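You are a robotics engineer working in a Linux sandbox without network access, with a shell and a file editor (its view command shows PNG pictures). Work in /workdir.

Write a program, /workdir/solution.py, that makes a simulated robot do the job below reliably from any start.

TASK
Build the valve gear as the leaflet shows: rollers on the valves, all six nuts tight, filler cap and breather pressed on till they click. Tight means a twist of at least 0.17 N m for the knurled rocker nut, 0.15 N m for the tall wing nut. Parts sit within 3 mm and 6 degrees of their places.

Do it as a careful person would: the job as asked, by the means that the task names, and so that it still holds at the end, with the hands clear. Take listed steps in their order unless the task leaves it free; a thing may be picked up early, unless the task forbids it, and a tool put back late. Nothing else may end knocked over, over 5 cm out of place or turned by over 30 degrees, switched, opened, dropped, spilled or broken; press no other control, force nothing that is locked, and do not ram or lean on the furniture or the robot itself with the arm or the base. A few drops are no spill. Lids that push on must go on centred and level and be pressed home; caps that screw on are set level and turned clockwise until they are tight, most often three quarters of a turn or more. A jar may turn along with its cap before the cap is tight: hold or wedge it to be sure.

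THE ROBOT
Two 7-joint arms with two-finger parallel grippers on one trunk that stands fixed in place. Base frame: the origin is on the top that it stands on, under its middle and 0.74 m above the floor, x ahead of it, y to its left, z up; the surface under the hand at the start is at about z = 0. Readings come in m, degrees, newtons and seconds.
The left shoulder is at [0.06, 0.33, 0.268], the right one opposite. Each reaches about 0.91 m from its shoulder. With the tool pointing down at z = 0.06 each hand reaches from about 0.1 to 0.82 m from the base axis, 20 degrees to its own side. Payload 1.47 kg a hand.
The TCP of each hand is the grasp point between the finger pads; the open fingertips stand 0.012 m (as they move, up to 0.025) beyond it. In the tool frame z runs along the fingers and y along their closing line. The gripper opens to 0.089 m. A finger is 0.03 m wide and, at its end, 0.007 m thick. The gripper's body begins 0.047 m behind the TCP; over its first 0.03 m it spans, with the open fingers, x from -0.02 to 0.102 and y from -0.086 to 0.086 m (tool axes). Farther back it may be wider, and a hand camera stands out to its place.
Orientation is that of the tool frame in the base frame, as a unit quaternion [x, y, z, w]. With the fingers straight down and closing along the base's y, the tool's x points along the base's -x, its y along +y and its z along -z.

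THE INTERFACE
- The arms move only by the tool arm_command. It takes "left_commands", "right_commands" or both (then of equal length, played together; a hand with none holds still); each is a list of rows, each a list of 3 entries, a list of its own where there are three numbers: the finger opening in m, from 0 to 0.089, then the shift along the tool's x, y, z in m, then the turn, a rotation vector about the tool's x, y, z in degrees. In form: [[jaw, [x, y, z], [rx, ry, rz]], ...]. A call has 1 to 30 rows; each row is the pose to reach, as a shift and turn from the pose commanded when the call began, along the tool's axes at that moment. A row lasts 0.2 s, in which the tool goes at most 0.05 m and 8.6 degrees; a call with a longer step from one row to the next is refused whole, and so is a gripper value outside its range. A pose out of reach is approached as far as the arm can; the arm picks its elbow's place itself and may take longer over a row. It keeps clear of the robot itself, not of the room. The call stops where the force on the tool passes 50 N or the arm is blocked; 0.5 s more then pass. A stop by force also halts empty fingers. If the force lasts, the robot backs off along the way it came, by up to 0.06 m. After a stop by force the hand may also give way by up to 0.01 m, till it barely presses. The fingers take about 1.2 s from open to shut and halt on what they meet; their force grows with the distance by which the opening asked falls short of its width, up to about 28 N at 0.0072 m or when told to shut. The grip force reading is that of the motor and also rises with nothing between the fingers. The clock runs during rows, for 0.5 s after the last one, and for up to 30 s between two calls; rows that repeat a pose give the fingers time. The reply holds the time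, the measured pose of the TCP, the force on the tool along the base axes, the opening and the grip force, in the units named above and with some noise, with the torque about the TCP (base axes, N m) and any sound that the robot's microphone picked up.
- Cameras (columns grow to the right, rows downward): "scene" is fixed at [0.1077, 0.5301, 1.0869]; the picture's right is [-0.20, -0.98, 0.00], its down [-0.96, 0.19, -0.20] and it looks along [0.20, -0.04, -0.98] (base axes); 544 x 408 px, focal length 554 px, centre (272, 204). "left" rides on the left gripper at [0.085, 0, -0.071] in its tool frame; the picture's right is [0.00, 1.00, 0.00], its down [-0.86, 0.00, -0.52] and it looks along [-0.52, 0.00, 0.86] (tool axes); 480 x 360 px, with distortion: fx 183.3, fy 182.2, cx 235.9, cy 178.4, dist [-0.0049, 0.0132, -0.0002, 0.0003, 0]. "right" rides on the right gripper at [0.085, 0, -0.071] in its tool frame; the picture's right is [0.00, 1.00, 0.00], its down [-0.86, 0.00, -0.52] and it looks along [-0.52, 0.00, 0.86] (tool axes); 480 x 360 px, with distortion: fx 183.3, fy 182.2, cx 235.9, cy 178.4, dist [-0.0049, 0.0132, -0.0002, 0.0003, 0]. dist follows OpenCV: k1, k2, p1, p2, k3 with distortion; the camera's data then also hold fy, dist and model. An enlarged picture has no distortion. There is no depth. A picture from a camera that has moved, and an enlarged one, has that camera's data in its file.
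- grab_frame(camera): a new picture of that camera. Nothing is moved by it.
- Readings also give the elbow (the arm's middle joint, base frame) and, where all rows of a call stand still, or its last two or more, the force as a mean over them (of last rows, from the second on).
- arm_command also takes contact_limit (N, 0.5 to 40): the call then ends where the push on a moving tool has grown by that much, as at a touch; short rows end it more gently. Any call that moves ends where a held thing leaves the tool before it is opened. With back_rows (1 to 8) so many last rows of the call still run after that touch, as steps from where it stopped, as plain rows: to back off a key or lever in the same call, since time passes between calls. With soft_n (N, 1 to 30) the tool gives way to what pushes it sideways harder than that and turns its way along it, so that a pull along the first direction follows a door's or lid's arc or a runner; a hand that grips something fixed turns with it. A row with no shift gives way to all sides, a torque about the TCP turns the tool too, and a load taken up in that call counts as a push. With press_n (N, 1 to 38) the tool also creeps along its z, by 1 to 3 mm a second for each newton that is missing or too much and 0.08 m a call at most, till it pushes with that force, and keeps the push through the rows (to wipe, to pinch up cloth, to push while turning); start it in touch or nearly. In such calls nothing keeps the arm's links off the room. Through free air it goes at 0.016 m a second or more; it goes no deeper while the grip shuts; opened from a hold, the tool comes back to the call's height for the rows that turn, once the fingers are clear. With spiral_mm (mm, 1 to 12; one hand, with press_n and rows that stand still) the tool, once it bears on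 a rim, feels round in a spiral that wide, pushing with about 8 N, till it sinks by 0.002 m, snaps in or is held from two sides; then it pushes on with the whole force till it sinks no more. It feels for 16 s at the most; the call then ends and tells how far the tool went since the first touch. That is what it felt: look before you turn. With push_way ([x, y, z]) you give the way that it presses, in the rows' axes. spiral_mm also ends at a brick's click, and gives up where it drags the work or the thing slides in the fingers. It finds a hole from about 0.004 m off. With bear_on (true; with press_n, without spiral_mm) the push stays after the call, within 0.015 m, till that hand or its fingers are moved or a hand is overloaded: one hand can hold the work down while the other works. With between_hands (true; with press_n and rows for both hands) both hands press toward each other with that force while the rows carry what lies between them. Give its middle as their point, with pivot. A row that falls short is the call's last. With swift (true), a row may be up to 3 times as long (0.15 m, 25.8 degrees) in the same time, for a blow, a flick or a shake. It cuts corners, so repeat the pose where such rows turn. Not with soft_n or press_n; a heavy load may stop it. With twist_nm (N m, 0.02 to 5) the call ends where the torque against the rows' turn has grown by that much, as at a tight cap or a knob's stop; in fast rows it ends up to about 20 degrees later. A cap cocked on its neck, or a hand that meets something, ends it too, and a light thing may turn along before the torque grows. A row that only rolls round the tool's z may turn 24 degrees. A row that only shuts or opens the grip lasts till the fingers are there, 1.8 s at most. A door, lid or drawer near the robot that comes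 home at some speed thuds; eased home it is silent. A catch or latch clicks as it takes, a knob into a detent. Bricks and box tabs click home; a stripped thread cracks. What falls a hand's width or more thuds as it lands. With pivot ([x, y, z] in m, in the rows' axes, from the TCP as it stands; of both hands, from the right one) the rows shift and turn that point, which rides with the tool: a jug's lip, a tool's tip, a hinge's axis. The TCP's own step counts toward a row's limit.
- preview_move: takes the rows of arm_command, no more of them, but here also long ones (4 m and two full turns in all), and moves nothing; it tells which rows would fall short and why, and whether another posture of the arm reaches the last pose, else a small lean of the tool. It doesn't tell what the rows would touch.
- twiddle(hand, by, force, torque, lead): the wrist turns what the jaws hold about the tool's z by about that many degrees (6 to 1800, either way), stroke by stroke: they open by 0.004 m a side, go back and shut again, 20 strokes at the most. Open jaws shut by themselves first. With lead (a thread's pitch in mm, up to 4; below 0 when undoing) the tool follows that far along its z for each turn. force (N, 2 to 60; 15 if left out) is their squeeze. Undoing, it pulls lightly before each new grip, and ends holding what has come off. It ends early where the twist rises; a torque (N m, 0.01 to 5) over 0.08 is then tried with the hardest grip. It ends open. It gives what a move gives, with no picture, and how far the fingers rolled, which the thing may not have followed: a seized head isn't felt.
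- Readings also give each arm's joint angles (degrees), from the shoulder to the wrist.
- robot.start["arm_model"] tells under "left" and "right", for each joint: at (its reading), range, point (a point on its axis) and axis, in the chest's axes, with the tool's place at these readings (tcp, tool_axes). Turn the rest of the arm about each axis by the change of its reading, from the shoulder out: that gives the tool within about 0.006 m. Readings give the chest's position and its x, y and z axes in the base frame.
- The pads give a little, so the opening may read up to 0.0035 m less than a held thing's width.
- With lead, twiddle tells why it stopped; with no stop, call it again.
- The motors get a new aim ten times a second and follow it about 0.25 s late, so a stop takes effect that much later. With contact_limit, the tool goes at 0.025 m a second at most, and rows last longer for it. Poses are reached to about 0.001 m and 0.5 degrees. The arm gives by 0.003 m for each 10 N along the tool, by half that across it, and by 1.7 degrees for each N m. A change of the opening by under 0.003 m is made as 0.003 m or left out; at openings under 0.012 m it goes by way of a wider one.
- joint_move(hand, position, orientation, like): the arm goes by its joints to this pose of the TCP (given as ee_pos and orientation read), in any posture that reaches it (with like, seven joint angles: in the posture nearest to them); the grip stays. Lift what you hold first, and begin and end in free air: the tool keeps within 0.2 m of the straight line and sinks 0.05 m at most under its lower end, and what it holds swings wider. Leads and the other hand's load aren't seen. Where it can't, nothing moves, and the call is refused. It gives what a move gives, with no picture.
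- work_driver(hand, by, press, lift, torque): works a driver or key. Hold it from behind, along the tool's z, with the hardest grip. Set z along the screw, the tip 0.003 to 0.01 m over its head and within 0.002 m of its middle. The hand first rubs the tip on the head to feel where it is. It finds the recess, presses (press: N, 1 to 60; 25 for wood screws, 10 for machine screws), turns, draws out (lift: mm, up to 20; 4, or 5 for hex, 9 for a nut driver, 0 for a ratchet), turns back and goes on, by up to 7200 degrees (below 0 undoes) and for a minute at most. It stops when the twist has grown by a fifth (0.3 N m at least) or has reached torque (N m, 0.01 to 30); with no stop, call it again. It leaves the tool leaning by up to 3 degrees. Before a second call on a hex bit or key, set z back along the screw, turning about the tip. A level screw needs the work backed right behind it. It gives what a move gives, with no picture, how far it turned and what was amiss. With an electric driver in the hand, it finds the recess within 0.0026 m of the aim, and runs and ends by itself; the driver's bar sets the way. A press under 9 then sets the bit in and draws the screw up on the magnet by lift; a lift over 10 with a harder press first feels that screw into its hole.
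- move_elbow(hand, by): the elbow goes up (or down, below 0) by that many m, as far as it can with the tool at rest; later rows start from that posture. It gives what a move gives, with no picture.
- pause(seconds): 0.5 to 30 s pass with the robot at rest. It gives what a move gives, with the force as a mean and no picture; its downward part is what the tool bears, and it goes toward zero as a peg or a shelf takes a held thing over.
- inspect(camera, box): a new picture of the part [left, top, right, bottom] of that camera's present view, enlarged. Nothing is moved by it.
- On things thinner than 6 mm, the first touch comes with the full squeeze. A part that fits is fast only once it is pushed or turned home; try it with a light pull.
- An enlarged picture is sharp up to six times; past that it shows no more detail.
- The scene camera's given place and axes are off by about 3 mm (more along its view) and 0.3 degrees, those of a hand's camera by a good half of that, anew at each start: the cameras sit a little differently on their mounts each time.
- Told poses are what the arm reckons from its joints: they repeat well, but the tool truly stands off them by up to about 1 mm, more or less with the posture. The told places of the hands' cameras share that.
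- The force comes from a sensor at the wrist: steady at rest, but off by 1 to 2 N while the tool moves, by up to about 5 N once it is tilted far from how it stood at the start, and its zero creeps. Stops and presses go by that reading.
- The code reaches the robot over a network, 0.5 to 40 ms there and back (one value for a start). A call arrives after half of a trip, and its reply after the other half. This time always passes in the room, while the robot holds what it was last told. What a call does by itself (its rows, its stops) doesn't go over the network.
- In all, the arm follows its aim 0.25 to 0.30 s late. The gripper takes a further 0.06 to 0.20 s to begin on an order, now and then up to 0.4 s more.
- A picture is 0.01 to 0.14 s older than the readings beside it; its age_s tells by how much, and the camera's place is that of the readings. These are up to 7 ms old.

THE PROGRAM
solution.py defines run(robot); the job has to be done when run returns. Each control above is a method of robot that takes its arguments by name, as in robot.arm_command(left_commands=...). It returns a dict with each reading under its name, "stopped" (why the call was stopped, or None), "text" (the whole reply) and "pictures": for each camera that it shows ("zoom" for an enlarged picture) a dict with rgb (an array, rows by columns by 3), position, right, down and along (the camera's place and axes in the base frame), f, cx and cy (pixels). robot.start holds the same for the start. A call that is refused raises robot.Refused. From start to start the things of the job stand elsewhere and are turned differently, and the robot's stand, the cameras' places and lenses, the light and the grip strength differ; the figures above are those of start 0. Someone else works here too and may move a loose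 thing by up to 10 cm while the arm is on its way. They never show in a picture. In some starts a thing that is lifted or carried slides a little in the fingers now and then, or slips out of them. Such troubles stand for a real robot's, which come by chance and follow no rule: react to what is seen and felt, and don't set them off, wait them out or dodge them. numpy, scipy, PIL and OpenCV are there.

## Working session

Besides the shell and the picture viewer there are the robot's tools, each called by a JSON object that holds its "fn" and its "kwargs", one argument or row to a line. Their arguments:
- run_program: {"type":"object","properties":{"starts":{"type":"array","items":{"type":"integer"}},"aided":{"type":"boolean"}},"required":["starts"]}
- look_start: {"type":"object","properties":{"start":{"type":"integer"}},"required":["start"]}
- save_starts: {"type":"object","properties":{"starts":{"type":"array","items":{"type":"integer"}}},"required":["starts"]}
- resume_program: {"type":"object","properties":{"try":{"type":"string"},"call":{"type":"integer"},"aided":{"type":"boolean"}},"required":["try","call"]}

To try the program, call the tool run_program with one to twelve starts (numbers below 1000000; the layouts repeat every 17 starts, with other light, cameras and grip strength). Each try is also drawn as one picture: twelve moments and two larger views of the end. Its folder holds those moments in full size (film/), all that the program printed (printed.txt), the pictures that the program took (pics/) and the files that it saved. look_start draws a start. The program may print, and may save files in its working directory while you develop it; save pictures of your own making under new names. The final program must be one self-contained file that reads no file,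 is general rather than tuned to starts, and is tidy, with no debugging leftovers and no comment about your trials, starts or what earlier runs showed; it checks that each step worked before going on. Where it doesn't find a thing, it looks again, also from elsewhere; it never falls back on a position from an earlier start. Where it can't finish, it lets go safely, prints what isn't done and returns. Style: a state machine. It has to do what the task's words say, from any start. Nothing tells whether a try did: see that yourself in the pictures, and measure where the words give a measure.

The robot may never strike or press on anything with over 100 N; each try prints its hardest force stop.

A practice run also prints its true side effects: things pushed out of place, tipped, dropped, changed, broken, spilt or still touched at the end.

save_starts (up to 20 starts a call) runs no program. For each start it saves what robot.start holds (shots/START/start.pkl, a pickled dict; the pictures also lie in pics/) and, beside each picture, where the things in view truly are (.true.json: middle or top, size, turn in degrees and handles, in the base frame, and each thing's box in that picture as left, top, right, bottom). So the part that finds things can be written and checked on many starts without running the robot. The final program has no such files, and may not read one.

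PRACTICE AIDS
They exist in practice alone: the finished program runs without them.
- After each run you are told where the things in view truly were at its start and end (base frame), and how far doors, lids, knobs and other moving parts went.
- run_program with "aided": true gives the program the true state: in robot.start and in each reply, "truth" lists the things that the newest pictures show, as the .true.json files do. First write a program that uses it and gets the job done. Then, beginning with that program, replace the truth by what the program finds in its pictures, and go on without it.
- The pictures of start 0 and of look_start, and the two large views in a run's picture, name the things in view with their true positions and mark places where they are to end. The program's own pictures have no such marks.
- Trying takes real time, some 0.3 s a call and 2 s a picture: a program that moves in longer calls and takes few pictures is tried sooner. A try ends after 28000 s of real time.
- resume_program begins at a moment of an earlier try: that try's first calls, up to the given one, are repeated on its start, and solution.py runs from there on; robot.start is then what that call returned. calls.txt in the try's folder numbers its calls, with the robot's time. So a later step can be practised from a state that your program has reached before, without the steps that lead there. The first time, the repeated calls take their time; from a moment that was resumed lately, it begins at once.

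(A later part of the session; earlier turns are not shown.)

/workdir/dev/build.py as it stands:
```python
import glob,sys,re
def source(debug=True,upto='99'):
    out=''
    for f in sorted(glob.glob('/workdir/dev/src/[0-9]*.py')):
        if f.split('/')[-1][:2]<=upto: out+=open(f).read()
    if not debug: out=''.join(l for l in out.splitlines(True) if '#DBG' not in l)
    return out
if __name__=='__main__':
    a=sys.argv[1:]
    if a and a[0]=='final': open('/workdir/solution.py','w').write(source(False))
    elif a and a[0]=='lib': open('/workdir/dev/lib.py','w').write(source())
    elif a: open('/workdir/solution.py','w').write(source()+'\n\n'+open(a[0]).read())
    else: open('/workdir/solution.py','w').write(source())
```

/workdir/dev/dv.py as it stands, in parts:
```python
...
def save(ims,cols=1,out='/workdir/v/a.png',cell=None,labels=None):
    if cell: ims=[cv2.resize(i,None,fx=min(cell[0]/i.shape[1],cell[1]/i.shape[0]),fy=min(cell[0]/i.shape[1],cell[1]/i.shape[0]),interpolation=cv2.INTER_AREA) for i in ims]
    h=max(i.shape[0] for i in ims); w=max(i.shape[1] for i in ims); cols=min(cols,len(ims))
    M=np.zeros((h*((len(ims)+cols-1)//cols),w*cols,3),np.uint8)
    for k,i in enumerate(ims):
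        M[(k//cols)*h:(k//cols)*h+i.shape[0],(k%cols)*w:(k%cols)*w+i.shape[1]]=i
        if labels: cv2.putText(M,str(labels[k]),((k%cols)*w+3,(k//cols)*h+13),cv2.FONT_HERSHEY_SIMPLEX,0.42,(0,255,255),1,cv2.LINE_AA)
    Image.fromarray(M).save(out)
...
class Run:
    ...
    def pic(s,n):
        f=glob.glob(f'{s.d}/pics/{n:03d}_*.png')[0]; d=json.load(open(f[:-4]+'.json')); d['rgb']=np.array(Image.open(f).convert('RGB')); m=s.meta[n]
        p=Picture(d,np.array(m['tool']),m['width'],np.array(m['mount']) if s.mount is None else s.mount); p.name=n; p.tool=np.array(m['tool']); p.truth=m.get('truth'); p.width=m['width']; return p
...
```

View /workdir/runs/026_start86/film.png

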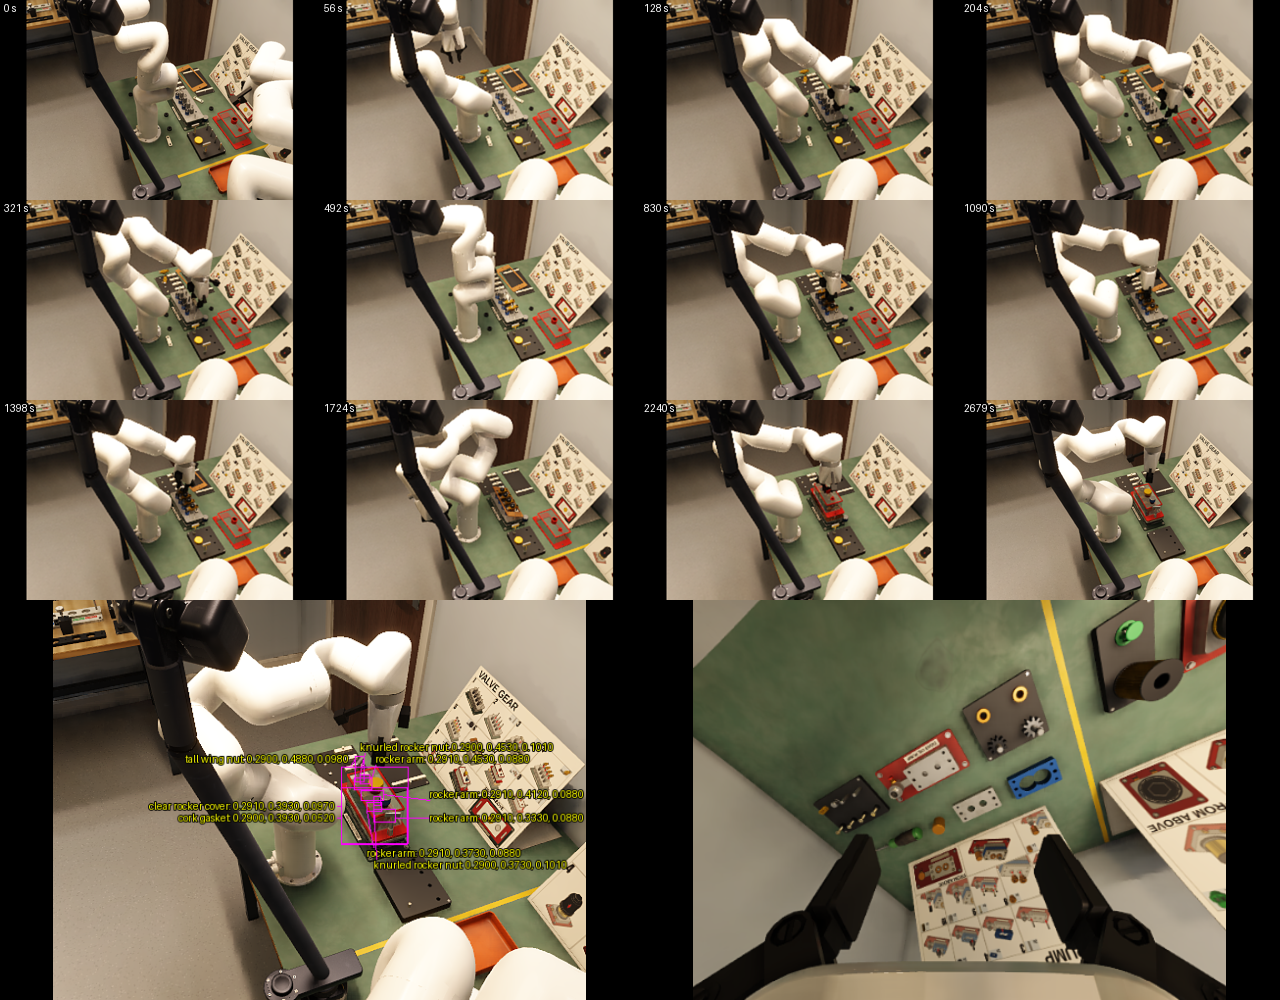

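```bash
cd /workdir; sed -n '375,600p' runs/026_start86/log.txt | grep -v "swing\|true\|^known\|RECOVER\|CHOOSE" | cut -c1-210 | head -150
```

```text
  hold 563 <(290.8,392.8,80.0) yaw 0.1 tilt 0.1 m907 e0.76 t0.91> [0.  0.2 0.1] [-0.1  0.1 -0.1] <(290.8,392.8,80.0) yaw 0.1 tilt 0.2 m908 e0.77 t0.91> [0.  0.2 0.1] [-0.1  0.2 -0.1]
  head <(289.7,392.4,0.1) yaw 0.1 tilt 0.1 m158 e0.50 t0.53> [-0.9 -0.2 -0.1] error 1.0
  lowered 0 to 14.9 [-0.7  2.9  3.8] [-0.05, 0.02, -0.02] None
1434 cpu94 FASTEN 6 gasket
1438 cpu94 MEASURE 6 gasket
  examined gasket [569, 571] <(291.2,391.7,51.2) yaw 177.8 tilt 0.6 m1501 e0.41 t0.88> from (290.8,393.4,58.5) yaw 0.1 tilt 0.2
1442 cpu97 SEARCH 6 gasket
   recognised [574] 53 filler cap <(188.6,299.5,21.6) yaw -131.3 tilt 75.8v m-18 e0.25 t0.00> r cap:-18
   recognised [575] 21 breather <(143.8,453.8,10.8) yaw -5.1 tilt 84.7 m16 e0.55 t0.03> ather:16
   recognised [576] 94 breather <(135.4,482.7,15.2) yaw 139.5 tilt 87.8 m5 e0.38 t0.05> ather:5
   recognised [581] 57 filler cap <(196.8,423.2,19.6) yaw -4.5 tilt 89.5v m-2 e0.33 t0.00> r cap:-2
   recognised [590] 98 breather <(566.2,39.2,-0.0) yaw 0.0 tilt 0.0 m0 e0.00 t0.00> ather:0
   recognised [605] 64 breather <(579.8,572.4,14.2) yaw -102.4 tilt 89.9 m18 e0.39 t0.69> ather:18
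1509 cpu108 IDENTIFY 6 gasket
view failed no clear way leads there
  examined breather [622, 624] <(562.9,574.5,-9.0) yaw -3.7 tilt 38.0 m115 e0.20 t0.96> from (579.8,572.4,14.2) yaw 167.6 tilt 89.9
   recognised [622, 624] 50 breather <(556.4,565.0,6.1) yaw 168.6 tilt 65.0 m79 e0.25 t0.82> ather:79
  impossible breather (556.4,565.0,6.1) yaw 76.4 tilt 65.0 0.5013092717517131
1521 cpu112 IDENTIFY 6 gasket
1521 cpu112 SEARCH 6 gasket
   recognised [635] 248 gasket <(339.6,49.1,1.6) yaw 42.0 tilt 1.5 m-209 e0.05 t0.00> asket:-209
1559 cpu116 IDENTIFY 6 gasket
  examined gasket [652, 654] <(291.3,391.9,50.0) yaw 177.9 tilt 0.4 m1713 e0.49 t0.90> from (290.6,392.6,50.2) yaw 0.1 tilt 0.1
1564 cpu118 IDENTIFY 6 gasket
TROUBLE IDENTIFY no gasket is in sight
1564 cpu118 SEARCH 6 gasket
   recognised [657] 51 filler cap <(210.0,445.5,21.4) yaw -12.5 tilt 28.5v m-4 e0.38 t0.00> r cap:-4
1597 cpu122 IDENTIFY 6 gasket
  examined gasket [675, 677] <(291.6,393.9,50.1) yaw 177.8 tilt 0.3 m1423 e0.46 t0.82> from (290.6,392.6,50.2) yaw 0.1 tilt 0.1
1601 cpu124 IDENTIFY 6 gasket
  examined cover [679, 681] <(448.9,200.4,0.7) yaw 2.5 tilt 0.1 m2758 e0.72 t0.85> from (445.4,200.1,5.5) yaw 2.8 tilt 5.2
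1607 cpu128 IDENTIFY 6 gasket
  examined filler cap [683, 685] <(256.9,183.2,21.2) yaw 8.6 tilt 0.2 m439 e0.79 t0.99> from (257.6,182.9,21.6) yaw -4.5 tilt 0.9
1615 cpu129 IDENTIFY 6 gasket
  examined breather [687, 689] <(355.6,299.8,-0.3) yaw -10.0 tilt 0.0 m367 e0.76 t0.99> from (355.6,298.1,2.0) yaw 0.2 tilt 0.5
1621 cpu131 IDENTIFY 6 gasket
TROUBLE IDENTIFY no gasket is in sight
1626 cpu131 SEARCH 6 gasket
   recognised [718] 248 gasket <(345.3,48.4,-0.5) yaw 42.2 tilt 0.5 m-198 e0.06 t0.00> asket:-198
1666 cpu134 IDENTIFY 6 gasket
  examined gasket [722, 724] <(291.4,392.4,65.9) yaw 178.4 tilt 13.1 m1950 e0.49 t0.91> from (290.6,392.6,50.2) yaw 0.1 tilt 0.1
1670 cpu136 IDENTIFY 6 gasket
TROUBLE IDENTIFY no gasket is in sight
1670 cpu136 SEARCH 6 gasket
   recognised [743] 248 gasket <(329.8,73.2,1.0) yaw 26.2 tilt 1.9 m-120 e0.08 t0.00> asket:-120
   recognised [750] 26 breather <(140.3,393.2,7.3) yaw 93.2 tilt 60.1 m18 e0.60 t0.42> ather:18
view failed the arm fell short by 0.024 m: None
1745 cpu143 IDENTIFY 6 gasket
  examined gasket [772, 774] <(290.9,392.6,50.3) yaw 177.8 tilt 0.3 m1586 e0.47 t0.88> from (290.6,392.6,50.2) yaw 0.1 tilt 0.1
1749 cpu145 IDENTIFY 6 gasket
  examined breather [776, 778] <(168.2,398.1,18.7) yaw -1.0 tilt 13.6v m-248 e0.06 t0.00> from (140.3,393.2,7.3) yaw 4.3 tilt 60.1
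   recognised [776, 778] 50 filler cap <(158.8,384.8,22.8) yaw -46.1 tilt 74.0 m-190 e0.04 t0.00> r cap:-190
1756 cpu147 IDENTIFY 6 gasket
TROUBLE IDENTIFY no gasket is in sight
1760 cpu147 SEARCH 6 gasket
   recognised [789] 248 gasket <(277.1,68.7,-0.1) yaw 167.2 tilt 0.4 m-119 e0.04 t0.00> asket:-119
1797 cpu151 IDENTIFY 6 gasket
  examined gasket [805, 807] <(291.0,391.8,49.4) yaw 178.0 tilt 4.3 m1669 e0.49 t0.91> from (290.6,392.6,50.2) yaw 0.1 tilt 0.1
1802 cpu154 IDENTIFY 6 gasket
TROUBLE IDENTIFY no gasket is in sight
1802 cpu154 SEARCH 6 gasket
   recognised [810] 26 breather <(436.8,475.1,23.8) yaw -163.6 tilt 86.4 m84 e0.29 t0.81> ather:84
   recognised [820] 71 breather <(578.4,38.6,-0.0) yaw 0.0 tilt 0.0 m0 e0.00 t0.00> ather:0
   recognised [836] 248 gasket <(317.1,86.6,1.8) yaw 18.5 tilt 1.2 m-113 e0.09 t0.00> asket:-113
1859 cpu161 IDENTIFY 6 gasket
  examined gasket [848, 850] <(291.5,394.0,50.2) yaw 177.9 tilt 0.3 m1400 e0.45 t0.82> from (290.6,392.6,50.2) yaw 0.1 tilt 0.1
1863 cpu164 IDENTIFY 6 gasket
TROUBLE IDENTIFY no gasket is in sight
1863 cpu164 SEARCH 6 gasket
   recognised [863] 88 filler cap <(217.1,480.6,22.8) yaw 7.5 tilt 29.7v m-1 e0.35 t0.01> r cap:-1
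1904 cpu168 IDENTIFY 6 gasket
  examined gasket [880, 882] <(291.3,393.6,50.4) yaw 177.8 tilt 4.8 m1878 e0.59 t0.92> from (290.6,392.6,50.2) yaw 0.1 tilt 0.1
  third view 886 <(291.2,393.5,49.7) yaw 177.9 tilt 4.2 m2215 e0.50 t0.84>
1914 cpu171 IDENTIFY 6 gasket
1914 cpu171 MEASURE 6 gasket
1914 cpu171 PLAN 6 gasket
1914 cpu171 MEASURE 5 cover
1914 cpu171 PLAN 5 cover
  plan seat (449.0,200.4,93.5) yaw -102.5 tilt 0.1v G (0.0,0.0,92.8) yaw -105.0 tilt 0.0v w 0.027600000000000003 open 0.04 0.2
1914 cpu174 PICK 5 cover
  pre-grasp 889 <(448.7,200.1,0.5) yaw 2.6 tilt 0.1 m1296 e0.71 t0.85> [-0.2 -0.3 -0.2]
  gripped 0.0267 [-0.3 -0.3  0.5] [-0.   0.   0.6]
  hold 896 <(449.6,200.0,55.3) yaw 2.6 tilt 0.0 m935 e0.63 t0.81> [-0.1 -0.3  0.1] [ 0. -0.  0.] <(449.8,200.0,55.2) yaw 2.5 tilt 0.1 m937 e0.63 t0.80> [-0.1 -0.5  0.1] [ 0.  -0.1  0.1]
1930 cpu175 FIT 5 cover
  hold 901 <(290.1,392.7,94.3) yaw 0.1 tilt 0.3 m979 e0.70 t0.76> [-0.   0.4 -0.1] [-0.2  0.  -0. ] <(289.9,392.8,94.4) yaw 0.2 tilt 0.4 m999 e0.70 t0.77> [ 0.   0.6 -0.1] [-0.4  0.  -0.1]
  head <(291.2,393.0,-0.0) yaw 0.3 tilt 0.1 m61 e0.33 t0.52> [ 0.6  0.3 -0.2] error 1.3
  lowered 0 to 29.0 [-0.4  0.2  0.4] [0.09, 0.23, 0.01] stopped in row 4 (left hand): the force on the tool changed by as much as was asked; the commanded pose now lies on the row's line, as far along as the to
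  spiral_mm to 25.0 None [-0.3  0.6  3.3]
  turns to 24.8 None [0.  0.  3.5]
  hold 908 <(291.5,392.3,79.6) yaw -0.1 tilt 0.3 m880 e0.66 t0.73> [-0.1 -0.1 -0.9] [ 0.1  0.  -0.1] <(291.5,392.3,80.7) yaw -0.2 tilt 0.3 m938 e0.70 t0.72> [-0.1 -0.2 -2. ] [ 0.1 -0.4 -0. ]
  head <(290.6,393.3,0.4) yaw 0.1 tilt 0.1 m162 e0.33 t0.63> [-0.   0.7  0.1] error 1.3
  lowered 1 to 25.1 [ 0.3  0.1 -1.8] [0.01, 0.04, 0.01] stopped in row 3 (left hand): the force on the tool changed by as much as was asked; the commanded pose now lies on the row's line, as far along as the to
  spiral_mm to 24.2 None [0.2 1.1 3.2]
  turns to 24.0 None [0.7 0.  3.4]
TROUBLE FIT the cover does not go home
  holding 0.0272  (292.7,391.6,172.5) yaw -105.3 tilt 0.3v
1997 cpu176 FIT 5 cover
  hold 919 <(290.7,392.5,80.9) yaw 0.5 tilt 0.1 m907 e0.68 t0.73> [ 0.5  0.  -1.2] [ 0.   0.2 -0.2] <(290.6,392.4,81.8) yaw 0.5 tilt 0.3 m960 e0.71 t0.73> [ 0.6  0.  -2.1] [-0.  -0.1 -0.2]
  head <(290.7,392.8,0.6) yaw 0.1 tilt 0.0 m187 e0.36 t0.64> [0.1 0.1 0.4] error 0.9
  lowered 0 to 25.2 [ 0.1 -0.1 -2.1] [0.02, 0.01, 0.01] stopped in row 4 (left hand): the force on the tool changed by as much as was asked; the commanded pose now lies on the row's line, as far along as the to
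  spiral_mm to 24.2 None [-0.2 -0.8  4.2]
  turns to 24.1 None [ 0.1 -0.5  5.1]
  hold 927 <(290.9,392.0,80.2) yaw 0.2 tilt 0.2 m921 e0.69 t0.73> [ 0.5 -0.  -1.1] [-0.   0.1  0.3] <(290.8,392.0,80.8) yaw 0.1 tilt 0.0 m969 e0.72 t0.73> [ 0.5 -0.  -1.7] [-0.1 -0.   0.4]
  head <(290.7,392.2,0.6) yaw 0.1 tilt 0.1 m149 e0.30 t0.64> [ 0.  -0.5  0.3] error 0.5
  lowered 1 to 25.0 [ 0.3 -0.2 -1.7] [0.0, 0.05, 0.0] stopped in row 3 (left hand): the force on the tool changed by as much as was asked; the commanded pose now lies on the row's line, as far along as the tool
  spiral_mm to 24.0 None [ 0.6 -0.3  2.9]
  turns to 23.9 None [0.3 0.1 3.1]
TROUBLE FIT the cover does not go home
  holding 0.0267  (293.2,391.9,169.9) yaw -104.6 tilt 0.6v
2059 cpu177 LAY_DOWN 5 cover
  laid (450.9,343.3,-1.4) yaw -0.1 tilt 0.2 [ 0.2 -0.2 -2.2]
2069 cpu177 MEASURE 5 cover
  examined cover [941, 943] <(450.8,343.1,0.8) yaw -0.0 tilt 0.1 m2909 e0.74 t0.86> from (450.9,343.2,0.0) yaw -0.1 tilt 0.0
2073 cpu182 PLAN 5 cover
  plan seat (451.0,343.0,93.6) yaw -135.0 tilt 0.1v G (0.0,-0.0,92.8) yaw -135.0 tilt 0.0v w 0.027600000000000003 open 0.04 0.1
2073 cpu185 PICK 5 cover
  pre-grasp 946 <(451.0,342.8,0.9) yaw 0.3 tilt 0.1 m1285 e0.67 t0.87> [ 0.2 -0.3  0.1]
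  gripped 0.0267 [0.  0.2 0.8] [-0.3 -0.4  0.2]
  hold 953 <(451.2,342.7,55.2) yaw 0.1 tilt 0.2 m1219 e0.64 t0.92> [ 0.6 -0.3  0. ] [-0.   0.1  0.2] <(451.3,342.6,55.2) yaw 0.0 tilt 0.3 m1237 e0.65 t0.92> [ 0.6 -0.4  0.1] [-0.1  0.1  0.2]
2092 cpu185 FIT 5 cover
  hold 957 <(291.0,392.7,80.9) yaw -0.0 tilt 0.5 m1050 e0.63 t0.83> [-0.1  0.  -0. ] [-0.  -0.2  0.1] <(291.0,392.8,81.0) yaw -0.1 tilt 0.6 m1046 e0.63 t0.83> [-0.1  0.1 -0.2] [-0.1 -0.3  0.1]
  head <(290.1,392.5,0.2) yaw 0.0 tilt 0.1 m314 e0.47 t0.55> [-0.5 -0.1  0. ] error 0.9
  lowered 0 to 26.6 [ 0.2  0.1 -1.6] [0.02, 0.07, 0.02] stopped in row 4 (left hand): the force on the tool changed by as much as was asked; the commanded pose now lies on the row's line, as far along as the to
  spiral_mm to 19.4 stopped in row 5 (left hand): it sank and bears again, or is held from two sides; the commanded pose is now the measured one [ 0.4 -0.3 -1.4]
  turns to 18.3 None [-0.5 -5.4  4.1]
  hold 964 <(291.2,393.6,80.3) yaw -0.7 tilt 0.1 m700 e0.46 t0.78> [-0.1 -0.1 -0.1] [0.  0.2 0.7] <(291.2,396.0,81.3) yaw -0.6 tilt 2.3 m883 e0.54 t0.83> [-1.9  1.6 -1.1] [-1.4 -1.4  0.6]
  head <(290.3,392.9,0.2) yaw -0.0 tilt 0.0 m351 e0.50 t0.55> [-0.4  0.2 -0.1] error 3.7
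  hold 966 <(291.6,393.3,81.8) yaw -0.1 tilt 0.4 m857 e0.54 t0.82> [-0.2  0.1  0.2] [-0.1 -0.1 -0. ] <(291.7,393.4,81.8) yaw -0.1 tilt 0.5 m868 e0.54 t0.82> [-0.3  0.   0.2] [-0.1 -0.2 -0.1]
  head <(290.4,392.8,0.1) yaw -0.1 tilt 0.1 m348 e0.47 t0.57> [-0.3  0.2 -0.1] error 1.3
  lowered 1 to 25.1 [ 0.1 -0.7 -0.9] [0.14, 0.1, 0.04] stopped in row 4 (left hand): the force on the tool changed by as much as was asked; the commanded pose now lies on the row's line, as far along as the too
  spiral_mm to 15.3 stopped in row 5 (left hand): it sank and bears again, or is held from two sides; the commanded pose is now the measured one [ 0.   0.1 -1.5]
  turns to 15.1 None [ 0.1 -1.2  3. ]
TROUBLE FIT the cover does not go home
  holding 0.0267  (285.2,384.7,171.1) yaw -135.9 tilt 0.8v
2151 cpu187 FIT 5 cover
  hold 978 <(290.8,393.1,80.2) yaw 0.3 tilt 0.4 m840 e0.53 t0.82> [-0.7 -0.  -0.1] [-0.1 -0.2 -0. ] <(292.2,393.2,80.8) yaw 0.7 tilt 1.6 m963 e0.59 t0.84> [-1.7 -0.9 -0.7] [ 0.8 -1.3 -0.5]
  head <(290.5,393.0,0.2) yaw -0.0 tilt 0.1 m304 e0.47 t0.55> [-0.1  0.3 -0. ] error 3.0
  hold 980 <(291.1,393.6,81.0) yaw -0.2 tilt 0.6 m978 e0.60 t0.84> [-0.5  0.1  0.1] [-0.  -0.4  0. ] <(291.4,393.7,81.0) yaw -0.0 tilt 0.9 m1033 e0.63 t0.83> [-0.8 -0.   0.1] [ 0.  -0.7 -0.1]
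  head <(290.4,392.6,0.2) yaw -0.0 tilt 0.1 m327 e0.48 t0.56> [-0.3 -0.   0. ] error 1.1
  lowered 0 to 25.2 [ 0.5 -0.2 -0.5] [0.16, 0.04, -0.01] stopped in row 4 (left hand): the force on the tool changed by as much as was asked; the commanded pose now lies on the row's line, as far along as the t
  spiral_mm to 14.9 stopped in row 5 (left hand): it sank and bears again, or is held from two sides; the commanded pose is now the measured one [ 0.1 -0.1 -1.8]
  turns to 13.0 None [ 1.6  3.  -0.3]
  hold 987 <(290.4,393.3,80.8) yaw -0.4 tilt 0.2 m494 e0.43 t0.67> [-0.2  0.1  0.1] [-0.1  0.1  0.1] <(290.2,395.8,83.1) yaw -0.3 tilt 2.6 m662 e0.50 t0.70> [-1.8  2.  -2.4] [-1.8 -1.7 -0.1]
  head <(290.6,392.6,0.2) yaw -0.0 tilt 0.1 m138 e0.47 t0.46> [-0.1 -0.1 -0.1] error 3.6
  hold 990 <(290.1,392.7,80.1) yaw -0.2 tilt 0.1 m668 e0.52 t0.70> [ 0.   0.1 -0.2] [-0.1  0.1  0. ] <(290.1,392.5,79.2) yaw -0.2 tilt 0.1 m664 e0.51 t0.71> [ 0.1 -0.   0.6] [-0.1  0.2  0. ]
```

```bash
cd /workdir; cat > /tmp/a.py <<'E'
from dv import *
r=Run('026_start86'); ns=[563,569,571,722,724,880]
save([r.pic(n).rgb for n in ns],3,cell=(480,360),labels=ns)
E
./py /tmp/a.py; sed -n '365,378p' runs/026_start86/log.txt | cut -c1-250; grep -n "^14[23]" runs/026_start86/trace.txt | cut -c1-200 | tail -9
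```

```text
  examined gasket [545, 547] <(425.0,613.2,7.5) yaw 6.0 tilt 7.6 m3133 e0.76 t0.99> from (424.0,614.8,12.9) yaw 5.9 tilt 5.5
  third view 549 <(425.0,613.1,7.5) yaw 6.0 tilt 7.7 m4737 e0.77 t0.99>
1409 cpu93 PLAN 6 gasket
  plan seat (464.1,617.6,37.0) yaw 95.9 tilt 7.7v G (42.9,0.0,23.8) yaw 90.0 tilt 0.0v w 0.008199999999999999 open 0.02 1.4
1409 cpu94 PICK 6 gasket
  pre-grasp 552 <(424.4,613.1,7.6) yaw 6.0 tilt 7.6 m1348 e0.79 t0.96> [-0.6 -0.1 -0.2]
  gripped 0.008 [0.2 0.  0.3] [ 0.4 -0.2  0.4]
  true 
  hold 559 <(424.2,613.3,62.1) yaw 6.1 tilt 7.5 m973 e0.74 t0.95> [ 0.1 -0.  -0.2] [0.1 0.  0. ] <(424.2,613.3,62.0) yaw 6.1 tilt 7.2 m977 e0.74 t0.96> [ 0.1 -0.  -0. ] [0.4 0.  0. ]
1422 cpu94 FIT 6 gasket
  true 
  hold 563 <(290.8,392.8,80.0) yaw 0.1 tilt 0.1 m907 e0.76 t0.91> [0.  0.2 0.1] [-0.1  0.1 -0.1] <(290.8,392.8,80.0) yaw 0.1 tilt 0.2 m908 e0.77 t0.91> [0.  0.2 0.1] [-0.1  0.2 -0.1]
  head <(289.7,392.4,0.1) yaw 0.1 tilt 0.1 m158 e0.50 t0.53> [-0.9 -0.2 -0.1] error 1.0
  lowered 0 to 14.9 [-0.7  2.9  3.8] [-0.05, 0.02, -0.02] None
339:1422.0 1013 l n2  (463.3,617.5,91.6) yaw 95.9 tilt 7.6v w0.008 F[0.2, -0.4, -0.4] T[0.08, 0.01, 0.01] q[-47, 13, 10, 128, 4, 34, 56] stops so far: 1
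340:1425.5 1016 l n13  (332.9,392.1,157.0) yaw 89.8 tilt 0.3v w0.008 F[0.0, 0.0, -0.3] T[0.0, 0.0, 0.0] q[-35, -36, 22, 159, 16, 56, 64] stops so far: 1
341:1426.4 1016 l n2  (333.0,392.2,157.0) yaw 89.8 tilt 0.3v w0.008 F[-0.1, -0.1, -0.1] T[0.02, -0.02, 0.0] q[-35, -36, 22, 159, 16, 56, 64] stops so far: 1
342:1430.2 1018 l n16 {'contact_limit': 4} (333.4,392.5,104.3) yaw 89.8 tilt 0.3v w0.008 F[-0.1, -0.3, -0.3] T[0.04, -0.03, 0.01] q[-35, -28, 24, 164, 17, 43, 65] stops so far: 1
343:1431.4 1020 l n2  (332.5,393.0,104.0) yaw 89.8 tilt 0.3v w0.008 F[0.1, -0.2, -0.2] T[0.04, 0.0, 0.01] q[-35, -29, 24, 164, 17, 43, 65] stops so far: 1
344:1434.2 1022 l n11 {'contact_limit': 6} (333.4,393.0,89.4) yaw 89.8 tilt 0.4v w0.008 F[-0.7, 2.9, 3.8] T[-0.05, 0.02, -0.02] q[-35, -25, 25, 165, 17, 39, 65] stops so far: 1
345:1435.7 1024 l n2  (334.4,392.9,89.3) yaw 89.8 tilt 0.3v w0.0116 F[2.7, 0.3, -0.7] T[0.01, -0.05, 0.0] q[-35, -25, 25, 165, 17, 39, 65] stops so far: 1
346:1437.5 1025 l n6  (332.1,391.9,137.3) yaw 89.8 tilt 0.3v w0.012 F[-0.2, -0.4, -0.2] T[0.07, -0.03, 0.01] q[-34, -34, 23, 161, 16, 52, 65] stops so far: 1
347:1439.5 1027 l n7  (290.9,396.9,292.7) yaw 89.8 tilt 5.8v w0.04 F[0.1, -0.2, -0.3] T[0.02, 0.01, 0.0] q[-35, -47, 9, 144, 12, 86, 60] stops so far: 1
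```

View /workdir/v/a.png

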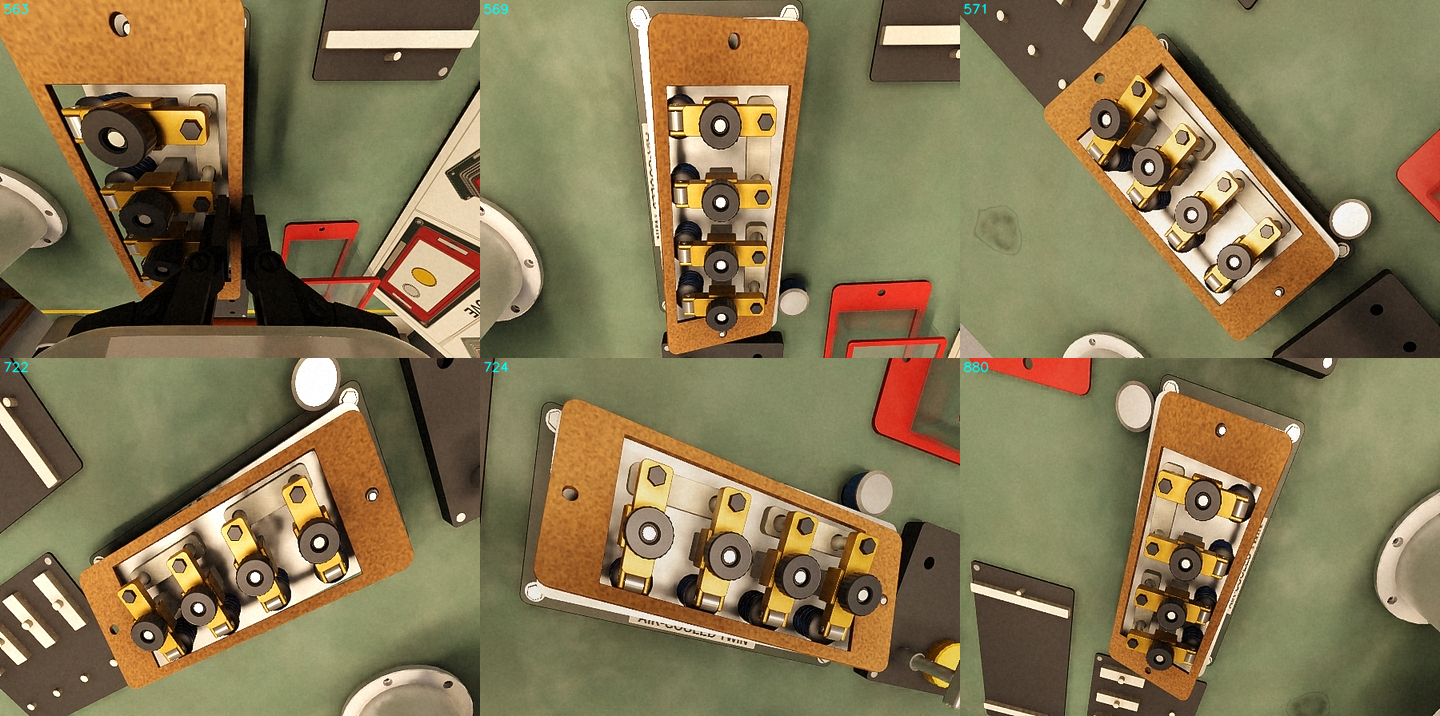

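```bash
cd /workdir; grep -h "examined gasket" runs/026_start{85,87,88,89,90,91,92}/log.txt | cut -c1-150 | grep "<(2[49][0-9]\.\|<(2[38]9"; head -c 1500 runs/026_start86/calls.txt; sed -n '495,525p' runs/026_start89/log.txt | grep -v true | cut -c1-200
```

```text
  examined gasket [511, 513] <(290.9,491.9,49.6) yaw -0.1 tilt 0.3 m2124 e0.61 t0.96> from (290.7,492.1,57.4) yaw 180.0 tilt 0.2
  examined gasket [670, 672] <(241.3,42.5,50.1) yaw 179.9 tilt 0.3 m2048 e0.58 t0.94> from (240.6,43.0,58.1) yaw -0.0 tilt 0.1
  examined gasket [537, 539] <(289.9,494.0,49.0) yaw 179.9 tilt 0.4 m2103 e0.60 t0.95> from (289.6,494.0,58.7) yaw 179.7 tilt 0.0
  examined gasket [783, 785] <(240.7,442.3,49.4) yaw 179.6 tilt 0.5 m2054 e0.56 t0.96> from (240.7,443.6,56.6) yaw 179.7 tilt 0.1
  examined gasket [558, 560] <(290.6,192.4,50.2) yaw 179.9 tilt 0.5 m1969 e0.55 t0.93> from (289.9,192.9,56.8) yaw 179.7 tilt 0.3
  examined gasket [561, 563] <(289.4,391.7,50.4) yaw 0.2 tilt 0.3 m2246 e0.66 t0.94> from (288.6,392.2,57.5) yaw 0.3 tilt 0.1
  examined gasket [553, 555] <(290.2,392.0,50.7) yaw -0.2 tilt 0.5 m2290 e0.66 t0.95> from (290.3,393.0,57.6) yaw -179.8 tilt 0.3
1 2.8 s joint_move
2 5.8 s joint_move
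3 8.0 s joint_move
4 8.9 s arm_command
5 12.7 s arm_command
6 12.7 s grab_frame
7 21.7 s arm_command
8 21.7 s inspect
9 25.4 s arm_command
10 25.4 s inspect
11 29.1 s arm_command
12 29.1 s inspect
13 32.9 s arm_command
14 32.9 s inspect
15 35.1 s arm_command
16 35.1 s inspect
17 35.5 s inspect
18 37.2 s inspect
19 39.4 s inspect
20 39.9 s inspect
21 41.4 s inspect
22 43.1 s inspect
23 48.4 s arm_command
24 48.4 s inspect
25 48.7 s inspect
26 50.1 s inspect
27 51.6 s inspect
28 55.8 s arm_command
29 55.8 s inspect
30 56.0 s inspect
31 57.7 s inspect
32 58.2 s inspect
33 61.7 s joint_move
34 63.1 s joint_move
35 64.1 s arm_command
36 64.1 s inspect
37 64.2 s inspect
38 67.5 s joint_move
39 68.7 s joint_move
40 69.6 s arm_command
41 69.6 s inspect
42 73.9 s arm_command
43 73.9 s inspect
44 74.0 s inspect
45 75.7 s inspect
46 80.0 s arm_command
47 80.0 s inspect
48 82.2 s joint_move
49 83.8 s joint_move
50 84.7 s arm_command
51 84.7 s inspect
52 87.3 s arm_command
53 87.4 s inspect
54 91.9 s arm_command
55 91.9 s inspect
56 92.1 s inspect
57 97.4 s arm_command
58 97.4 s inspect
59 101.1 s arm_command
60 101.1 s inspect
61 102.5 s preview_move
62 104.2 s arm_command
63 104.2 s inspect
64 105.2 s arm_command
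65 107.0 s arm_command
66 108.9 s arm_command
67 110.5 s arm_command
68 113.0 s arm_command
69 113.9 s arm_command
70 113.9 s inspect
71 117.7 s arm_command
72 118.6 s arm_command
73 121.2 s arm_command
74 121.2 s inspect
75 122.3 s arm_com1714 cpu142 CHOOSE 6 
1714 cpu142 MEASURE 6 gasket
1714 cpu142 PLAN 6 gasket
  plan seat (431.8,567.7,35.6) yaw 79.3 tilt 5.5v G (-42.9,0.0,23.8) yaw -90.0 tilt 0.0v w 0.008199999999999999 open 0.016 1.8
1714 cpu143 PICK 6 gasket
  pre-grasp 752 <(392.4,574.9,7.4) yaw 169.2 tilt 5.5 m1378 e0.80 t0.99> [ 0.3 -0.4 -0.4]
  gripped 0.0081 [2.1 0.7 0.6] [-0.3  0.3 -0.4]
  hold 759 <(392.3,575.6,63.3) yaw 168.7 tilt 5.5 m979 e0.71 t0.96> [ 0.8 -0.1 -0. ] [ 0.1 -0.2  0.6] <(392.3,575.7,63.2) yaw 168.7 tilt 5.3 m985 e0.72 t0.96> [ 0.8 -0.1  0.1] [ 0.2 -0.3  0.6]
1728 cpu143 FIT 6 gasket
  hold 763 <(240.8,442.5,80.5) yaw -180.0 tilt 0.2 m913 e0.69 t0.93> [0.1 0.1 0. ] [-0.  -0.2  0. ] <(241.0,442.5,80.9) yaw -179.8 tilt 0.6 m916 e0.70 t0.93> [ 0.1  0.3 -0.4] [-0.3 -0.5 -0.1]
  head <(239.8,442.4,-0.5) yaw 0.1 tilt 0.2 m6 e0.49 t0.39> [-0.4 -0.2 -0.6] error 1.1
  lowered 0 to 15.0 [ 4.6  0.3 -0.5] [-0.22, 0.36, -0.05] stopped in row 11 (left hand): the force on the tool changed by as much as was asked; the commanded pose now lies on the row's line, as far al
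  hold 768 <(240.0,443.3,80.8) yaw -179.9 tilt 0.3 m910 e0.69 t0.93> [0.2 0.1 0.1] [-0.1 -0.1 -0. ] <(240.1,443.3,81.1) yaw -179.9 tilt 0.6 m909 e0.69 t0.93> [ 0.2  0.2 -0.2] [-0.4 -0.1 -0.1]
  head <(239.2,442.4,-1.1) yaw 0.2 tilt 0.3 m10 e0.46 t0.41> [-1.  -0.2 -1.2] error 0.9
  lowered 1 to 16.8 [3.  1.2 1. ] [-0.16, 0.29, -0.04] stopped in row 11 (left hand): the force on the tool changed by as much as was asked; the commanded pose now lies on the row's line, as far along
TROUBLE FIT the gasket does not go home
1747 cpu144 RECOVER 6 gasket
  holding 0.0081  (282.4,442.5,102.6) yaw 90.4 tilt 0.5v
1751 cpu144 FIT 6 gasket
  hold 777 <(240.2,443.3,80.1) yaw 179.7 tilt 0.2 m912 e0.70 t0.93> [ 0. -0.  0.] [-0. -0.  0.] <(240.2,443.2,80.4) yaw 179.8 tilt 0.4 m907 e0.69 t0.93> [ 0.  -0.  -0.2] [-0.4 -0.1 -0. ]
  head <(239.3,442.5,-0.8) yaw -0.0 tilt 0.2 m26 e0.47 t0.42> [-0.9 -0.1 -0.9] error 1.3
  lowered 0 to 13.9 [3.7 3.8 2.4] [-0.17, 0.37, 0.01] None
1761 cpu144 FASTEN 6 gasket
1764 cpu144 MEASURE 6 gasket
  examined gasket [783, 785] <(240.7,442.3,49.4) yaw 179.6 tilt 0.5 m2054 e0.56 t0.96> from (240.7,443.6,56.6) yaw 179.7 tilt 0.1
1769 cpu147 PLAN 6 gasket
1769 cpu147 CHOOSE 5 
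```

```bash
cd /workdir; sed -n '280,385p' runs/026_start87/log.txt | grep -v "true\|^known\|RECOVER\|CHOOSE" | cut -c1-230 | awk '!s[substr($0,1,50)]++'
```

```text
  pre-grasp 442 <(351.1,31.6,-0.2) yaw -28.3 tilt 0.3 m91 e0.68 t0.89> [ 0.3 -0.9 -0.2]
  gripped 0.0227 [ 0.  -0.2  0.1] [ 0.3 -0.2  0.3]
  hold 449 <(351.3,32.2,54.5) yaw -28.3 tilt 0.4 m82 e0.65 t0.84> [-0.8 -0.3  0. ] [-0.   0.1  0. ] <(351.4,32.7,53.4) yaw -28.4 tilt 1.7 m86 e0.68 t0.84> [-1.4 -0.3  1.1] [0.1 1.5 0.1]
776 cpu92 FIT 9 knurled nut
  hold 453 <(240.4,22.6,111.8) yaw 44.9 tilt 0.1 m83 e0.60 t0.91> [ 0.1 -0.2  0.3] [-0.  0.  0.] <(238.8,23.0,109.5) yaw 44.8 tilt 1.5 m96 e0.68 t0.95> [-1.6 -0.2  2.6] [-0.2  1.5  0.1]
  head <(240.0,42.7,-0.6) yaw -0.2 tilt 0.1 m577 e0.58 t0.67> [-0.4 -0.1 -0.8] error 0.6
  lowered 0 to 11.4 [ 0.  -0.1  0.8] [0.16, 0.04, 0.01] stopped in row 7 (left hand): the force on the tool changed by as much as was asked; the commanded pose now lies on the row's line, as far along as the tool got
  spiral_mm to 7.7 stopped in row 5 (left hand): it sank and bears again, or is held from two sides; the commanded pose is now the measured one [ 0.5 -1.   0.3]
792 cpu93 FASTEN 9 knurled nut
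  twiddle (240.4,22.5,127.9) yaw 144.7 tilt 0.7v 2.2 1100.0 None 
  twiddle (239.8,23.0,123.8) yaw 144.7 tilt 0.6v -1.9 900.0 None 
  twiddle (240.2,21.8,134.4) yaw -155.5 tilt 0.7v 8.7 134.0 the grip shut on nothing 
  twiddle (240.4,21.6,134.8) yaw -155.5 tilt 0.7v 9.1 0.0 the jaws are shut, and hold nothing 
TROUBLE FASTEN the knurled nut does not get tight
968 cpu93 MEASURE 9 knurled nut
  examined knurled nut [470, 472] <(240.1,23.0,94.8) yaw -2.4 tilt 1.8 m219 e0.80 t0.95> from (241.2,21.6,103.2) yaw -95.3 tilt 0.7
971 cpu95 PLAN 9 knurled nut
  plan seat (240.4,22.8,125.7) yaw 177.6 tilt 0.0v G (0.0,0.0,31.0) yaw 180.0 tilt 0.0v w 0.022 open 0.034 0.1
971 cpu96 PICK 9 knurled nut
  swing (303.5,79.5,195.7) yaw -159.6 tilt 25.4v [  44.  -24.  -11.  149.   26.   54. -138.] -> (240.4,22.8,170.7) yaw 177.6 tilt 0.0v [ 123.   28.  -83.  113. -149.  -66.   26.] 2
  pre-grasp 479 <(239.0,22.3,94.7) yaw -2.3 tilt 0.0 m88 e0.67 t0.88> [-1.5 -0.6 -0. ]
  gripped 0.0224 [-0.2  2.1  0.8] [-0.6  0.2  0.3]
990 cpu97 FASTEN 9 knurled nut
  twiddle (239.2,22.8,125.9) yaw 167.9 tilt 0.1v 0.5 2.0 the twist at the wrist rose to the torque asked for 
1004 cpu97 CHECK 9 knurled nut
  check [487] <(240.3,22.5,93.5) yaw -12.1 tilt 0.9 m93 e0.68 t0.91> [-0.1 -0.3 -0.7] 
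1004 cpu97 MEASURE 8 knurled nut
  swing (239.4,23.1,175.9) yaw 167.9 tilt 0.1v [ 120.   26.  -77.  115. -150.  -62.   17.] -> (84.4,116.3,103.1) yaw 164.9 tilt 19.3v [  64.  -28.   -4.  150. -160.  -53.   35.] 1
  examined knurled nut [491, 493] <(18.0,100.7,-0.1) yaw 11.8 tilt 5.1 m168 e0.80 t0.65> from (17.9,99.5,-2.7) yaw -158.3 tilt 3.1
  third view 496 <(18.2,100.3,0.2) yaw -112.9 tilt 3.8 m277 e0.79 t0.75>
1015 cpu99 PLAN 8 knurled nut
  plan move (24.1,103.3,30.2) yaw 36.2 tilt 19.3v G (-7.1,4.1,29.3) yaw 150.0 tilt 22.5v w 0.022 open 0.034 5.3
1015 cpu99 PICK 8 knurled nut
  pre-grasp 499 <(18.4,100.6,0.5) yaw -114.7 tilt 3.8 m103 e0.75 t0.94> [0.1 0.3 0. ]
  gripped 0.0224 [ 0.4 -0.6  1. ] [-0.3  0.1  0.6]
  hold 506 <(18.0,101.0,54.6) yaw -115.0 tilt 3.6 m91 e0.64 t0.97> [ 0.1 -0.2  0.3] [-0.1 -0.2  0.3] <(15.0,98.5,53.0) yaw -115.7 tilt 0.6 m105 e0.74 t0.99> [-3.1  0.1  3. ] [-1.1 -2.9  1.5]
1028 cpu100 LAY_DOWN 8 knurled nut
  laid (350.5,31.3,0.3) yaw -89.9 tilt 0.2 [ 0.1 -0.4  0.3]
1040 cpu100 MEASURE 8 knurled nut
view failed no clear way leads there
TROUBLE MEASURE the camera cannot be brought there
1046 cpu103 MEASURE 8 knurled nut
1053 cpu105 MEASURE 8 knurled nut
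1059 cpu108 MEASURE 8 knurled nut
1066 cpu111 MEASURE 8 knurled nut
1072 cpu113 MEASURE 8 knurled nut
1079 cpu116 MEASURE 8 knurled nut
1085 cpu119 MEASURE 8 knurled nut
```

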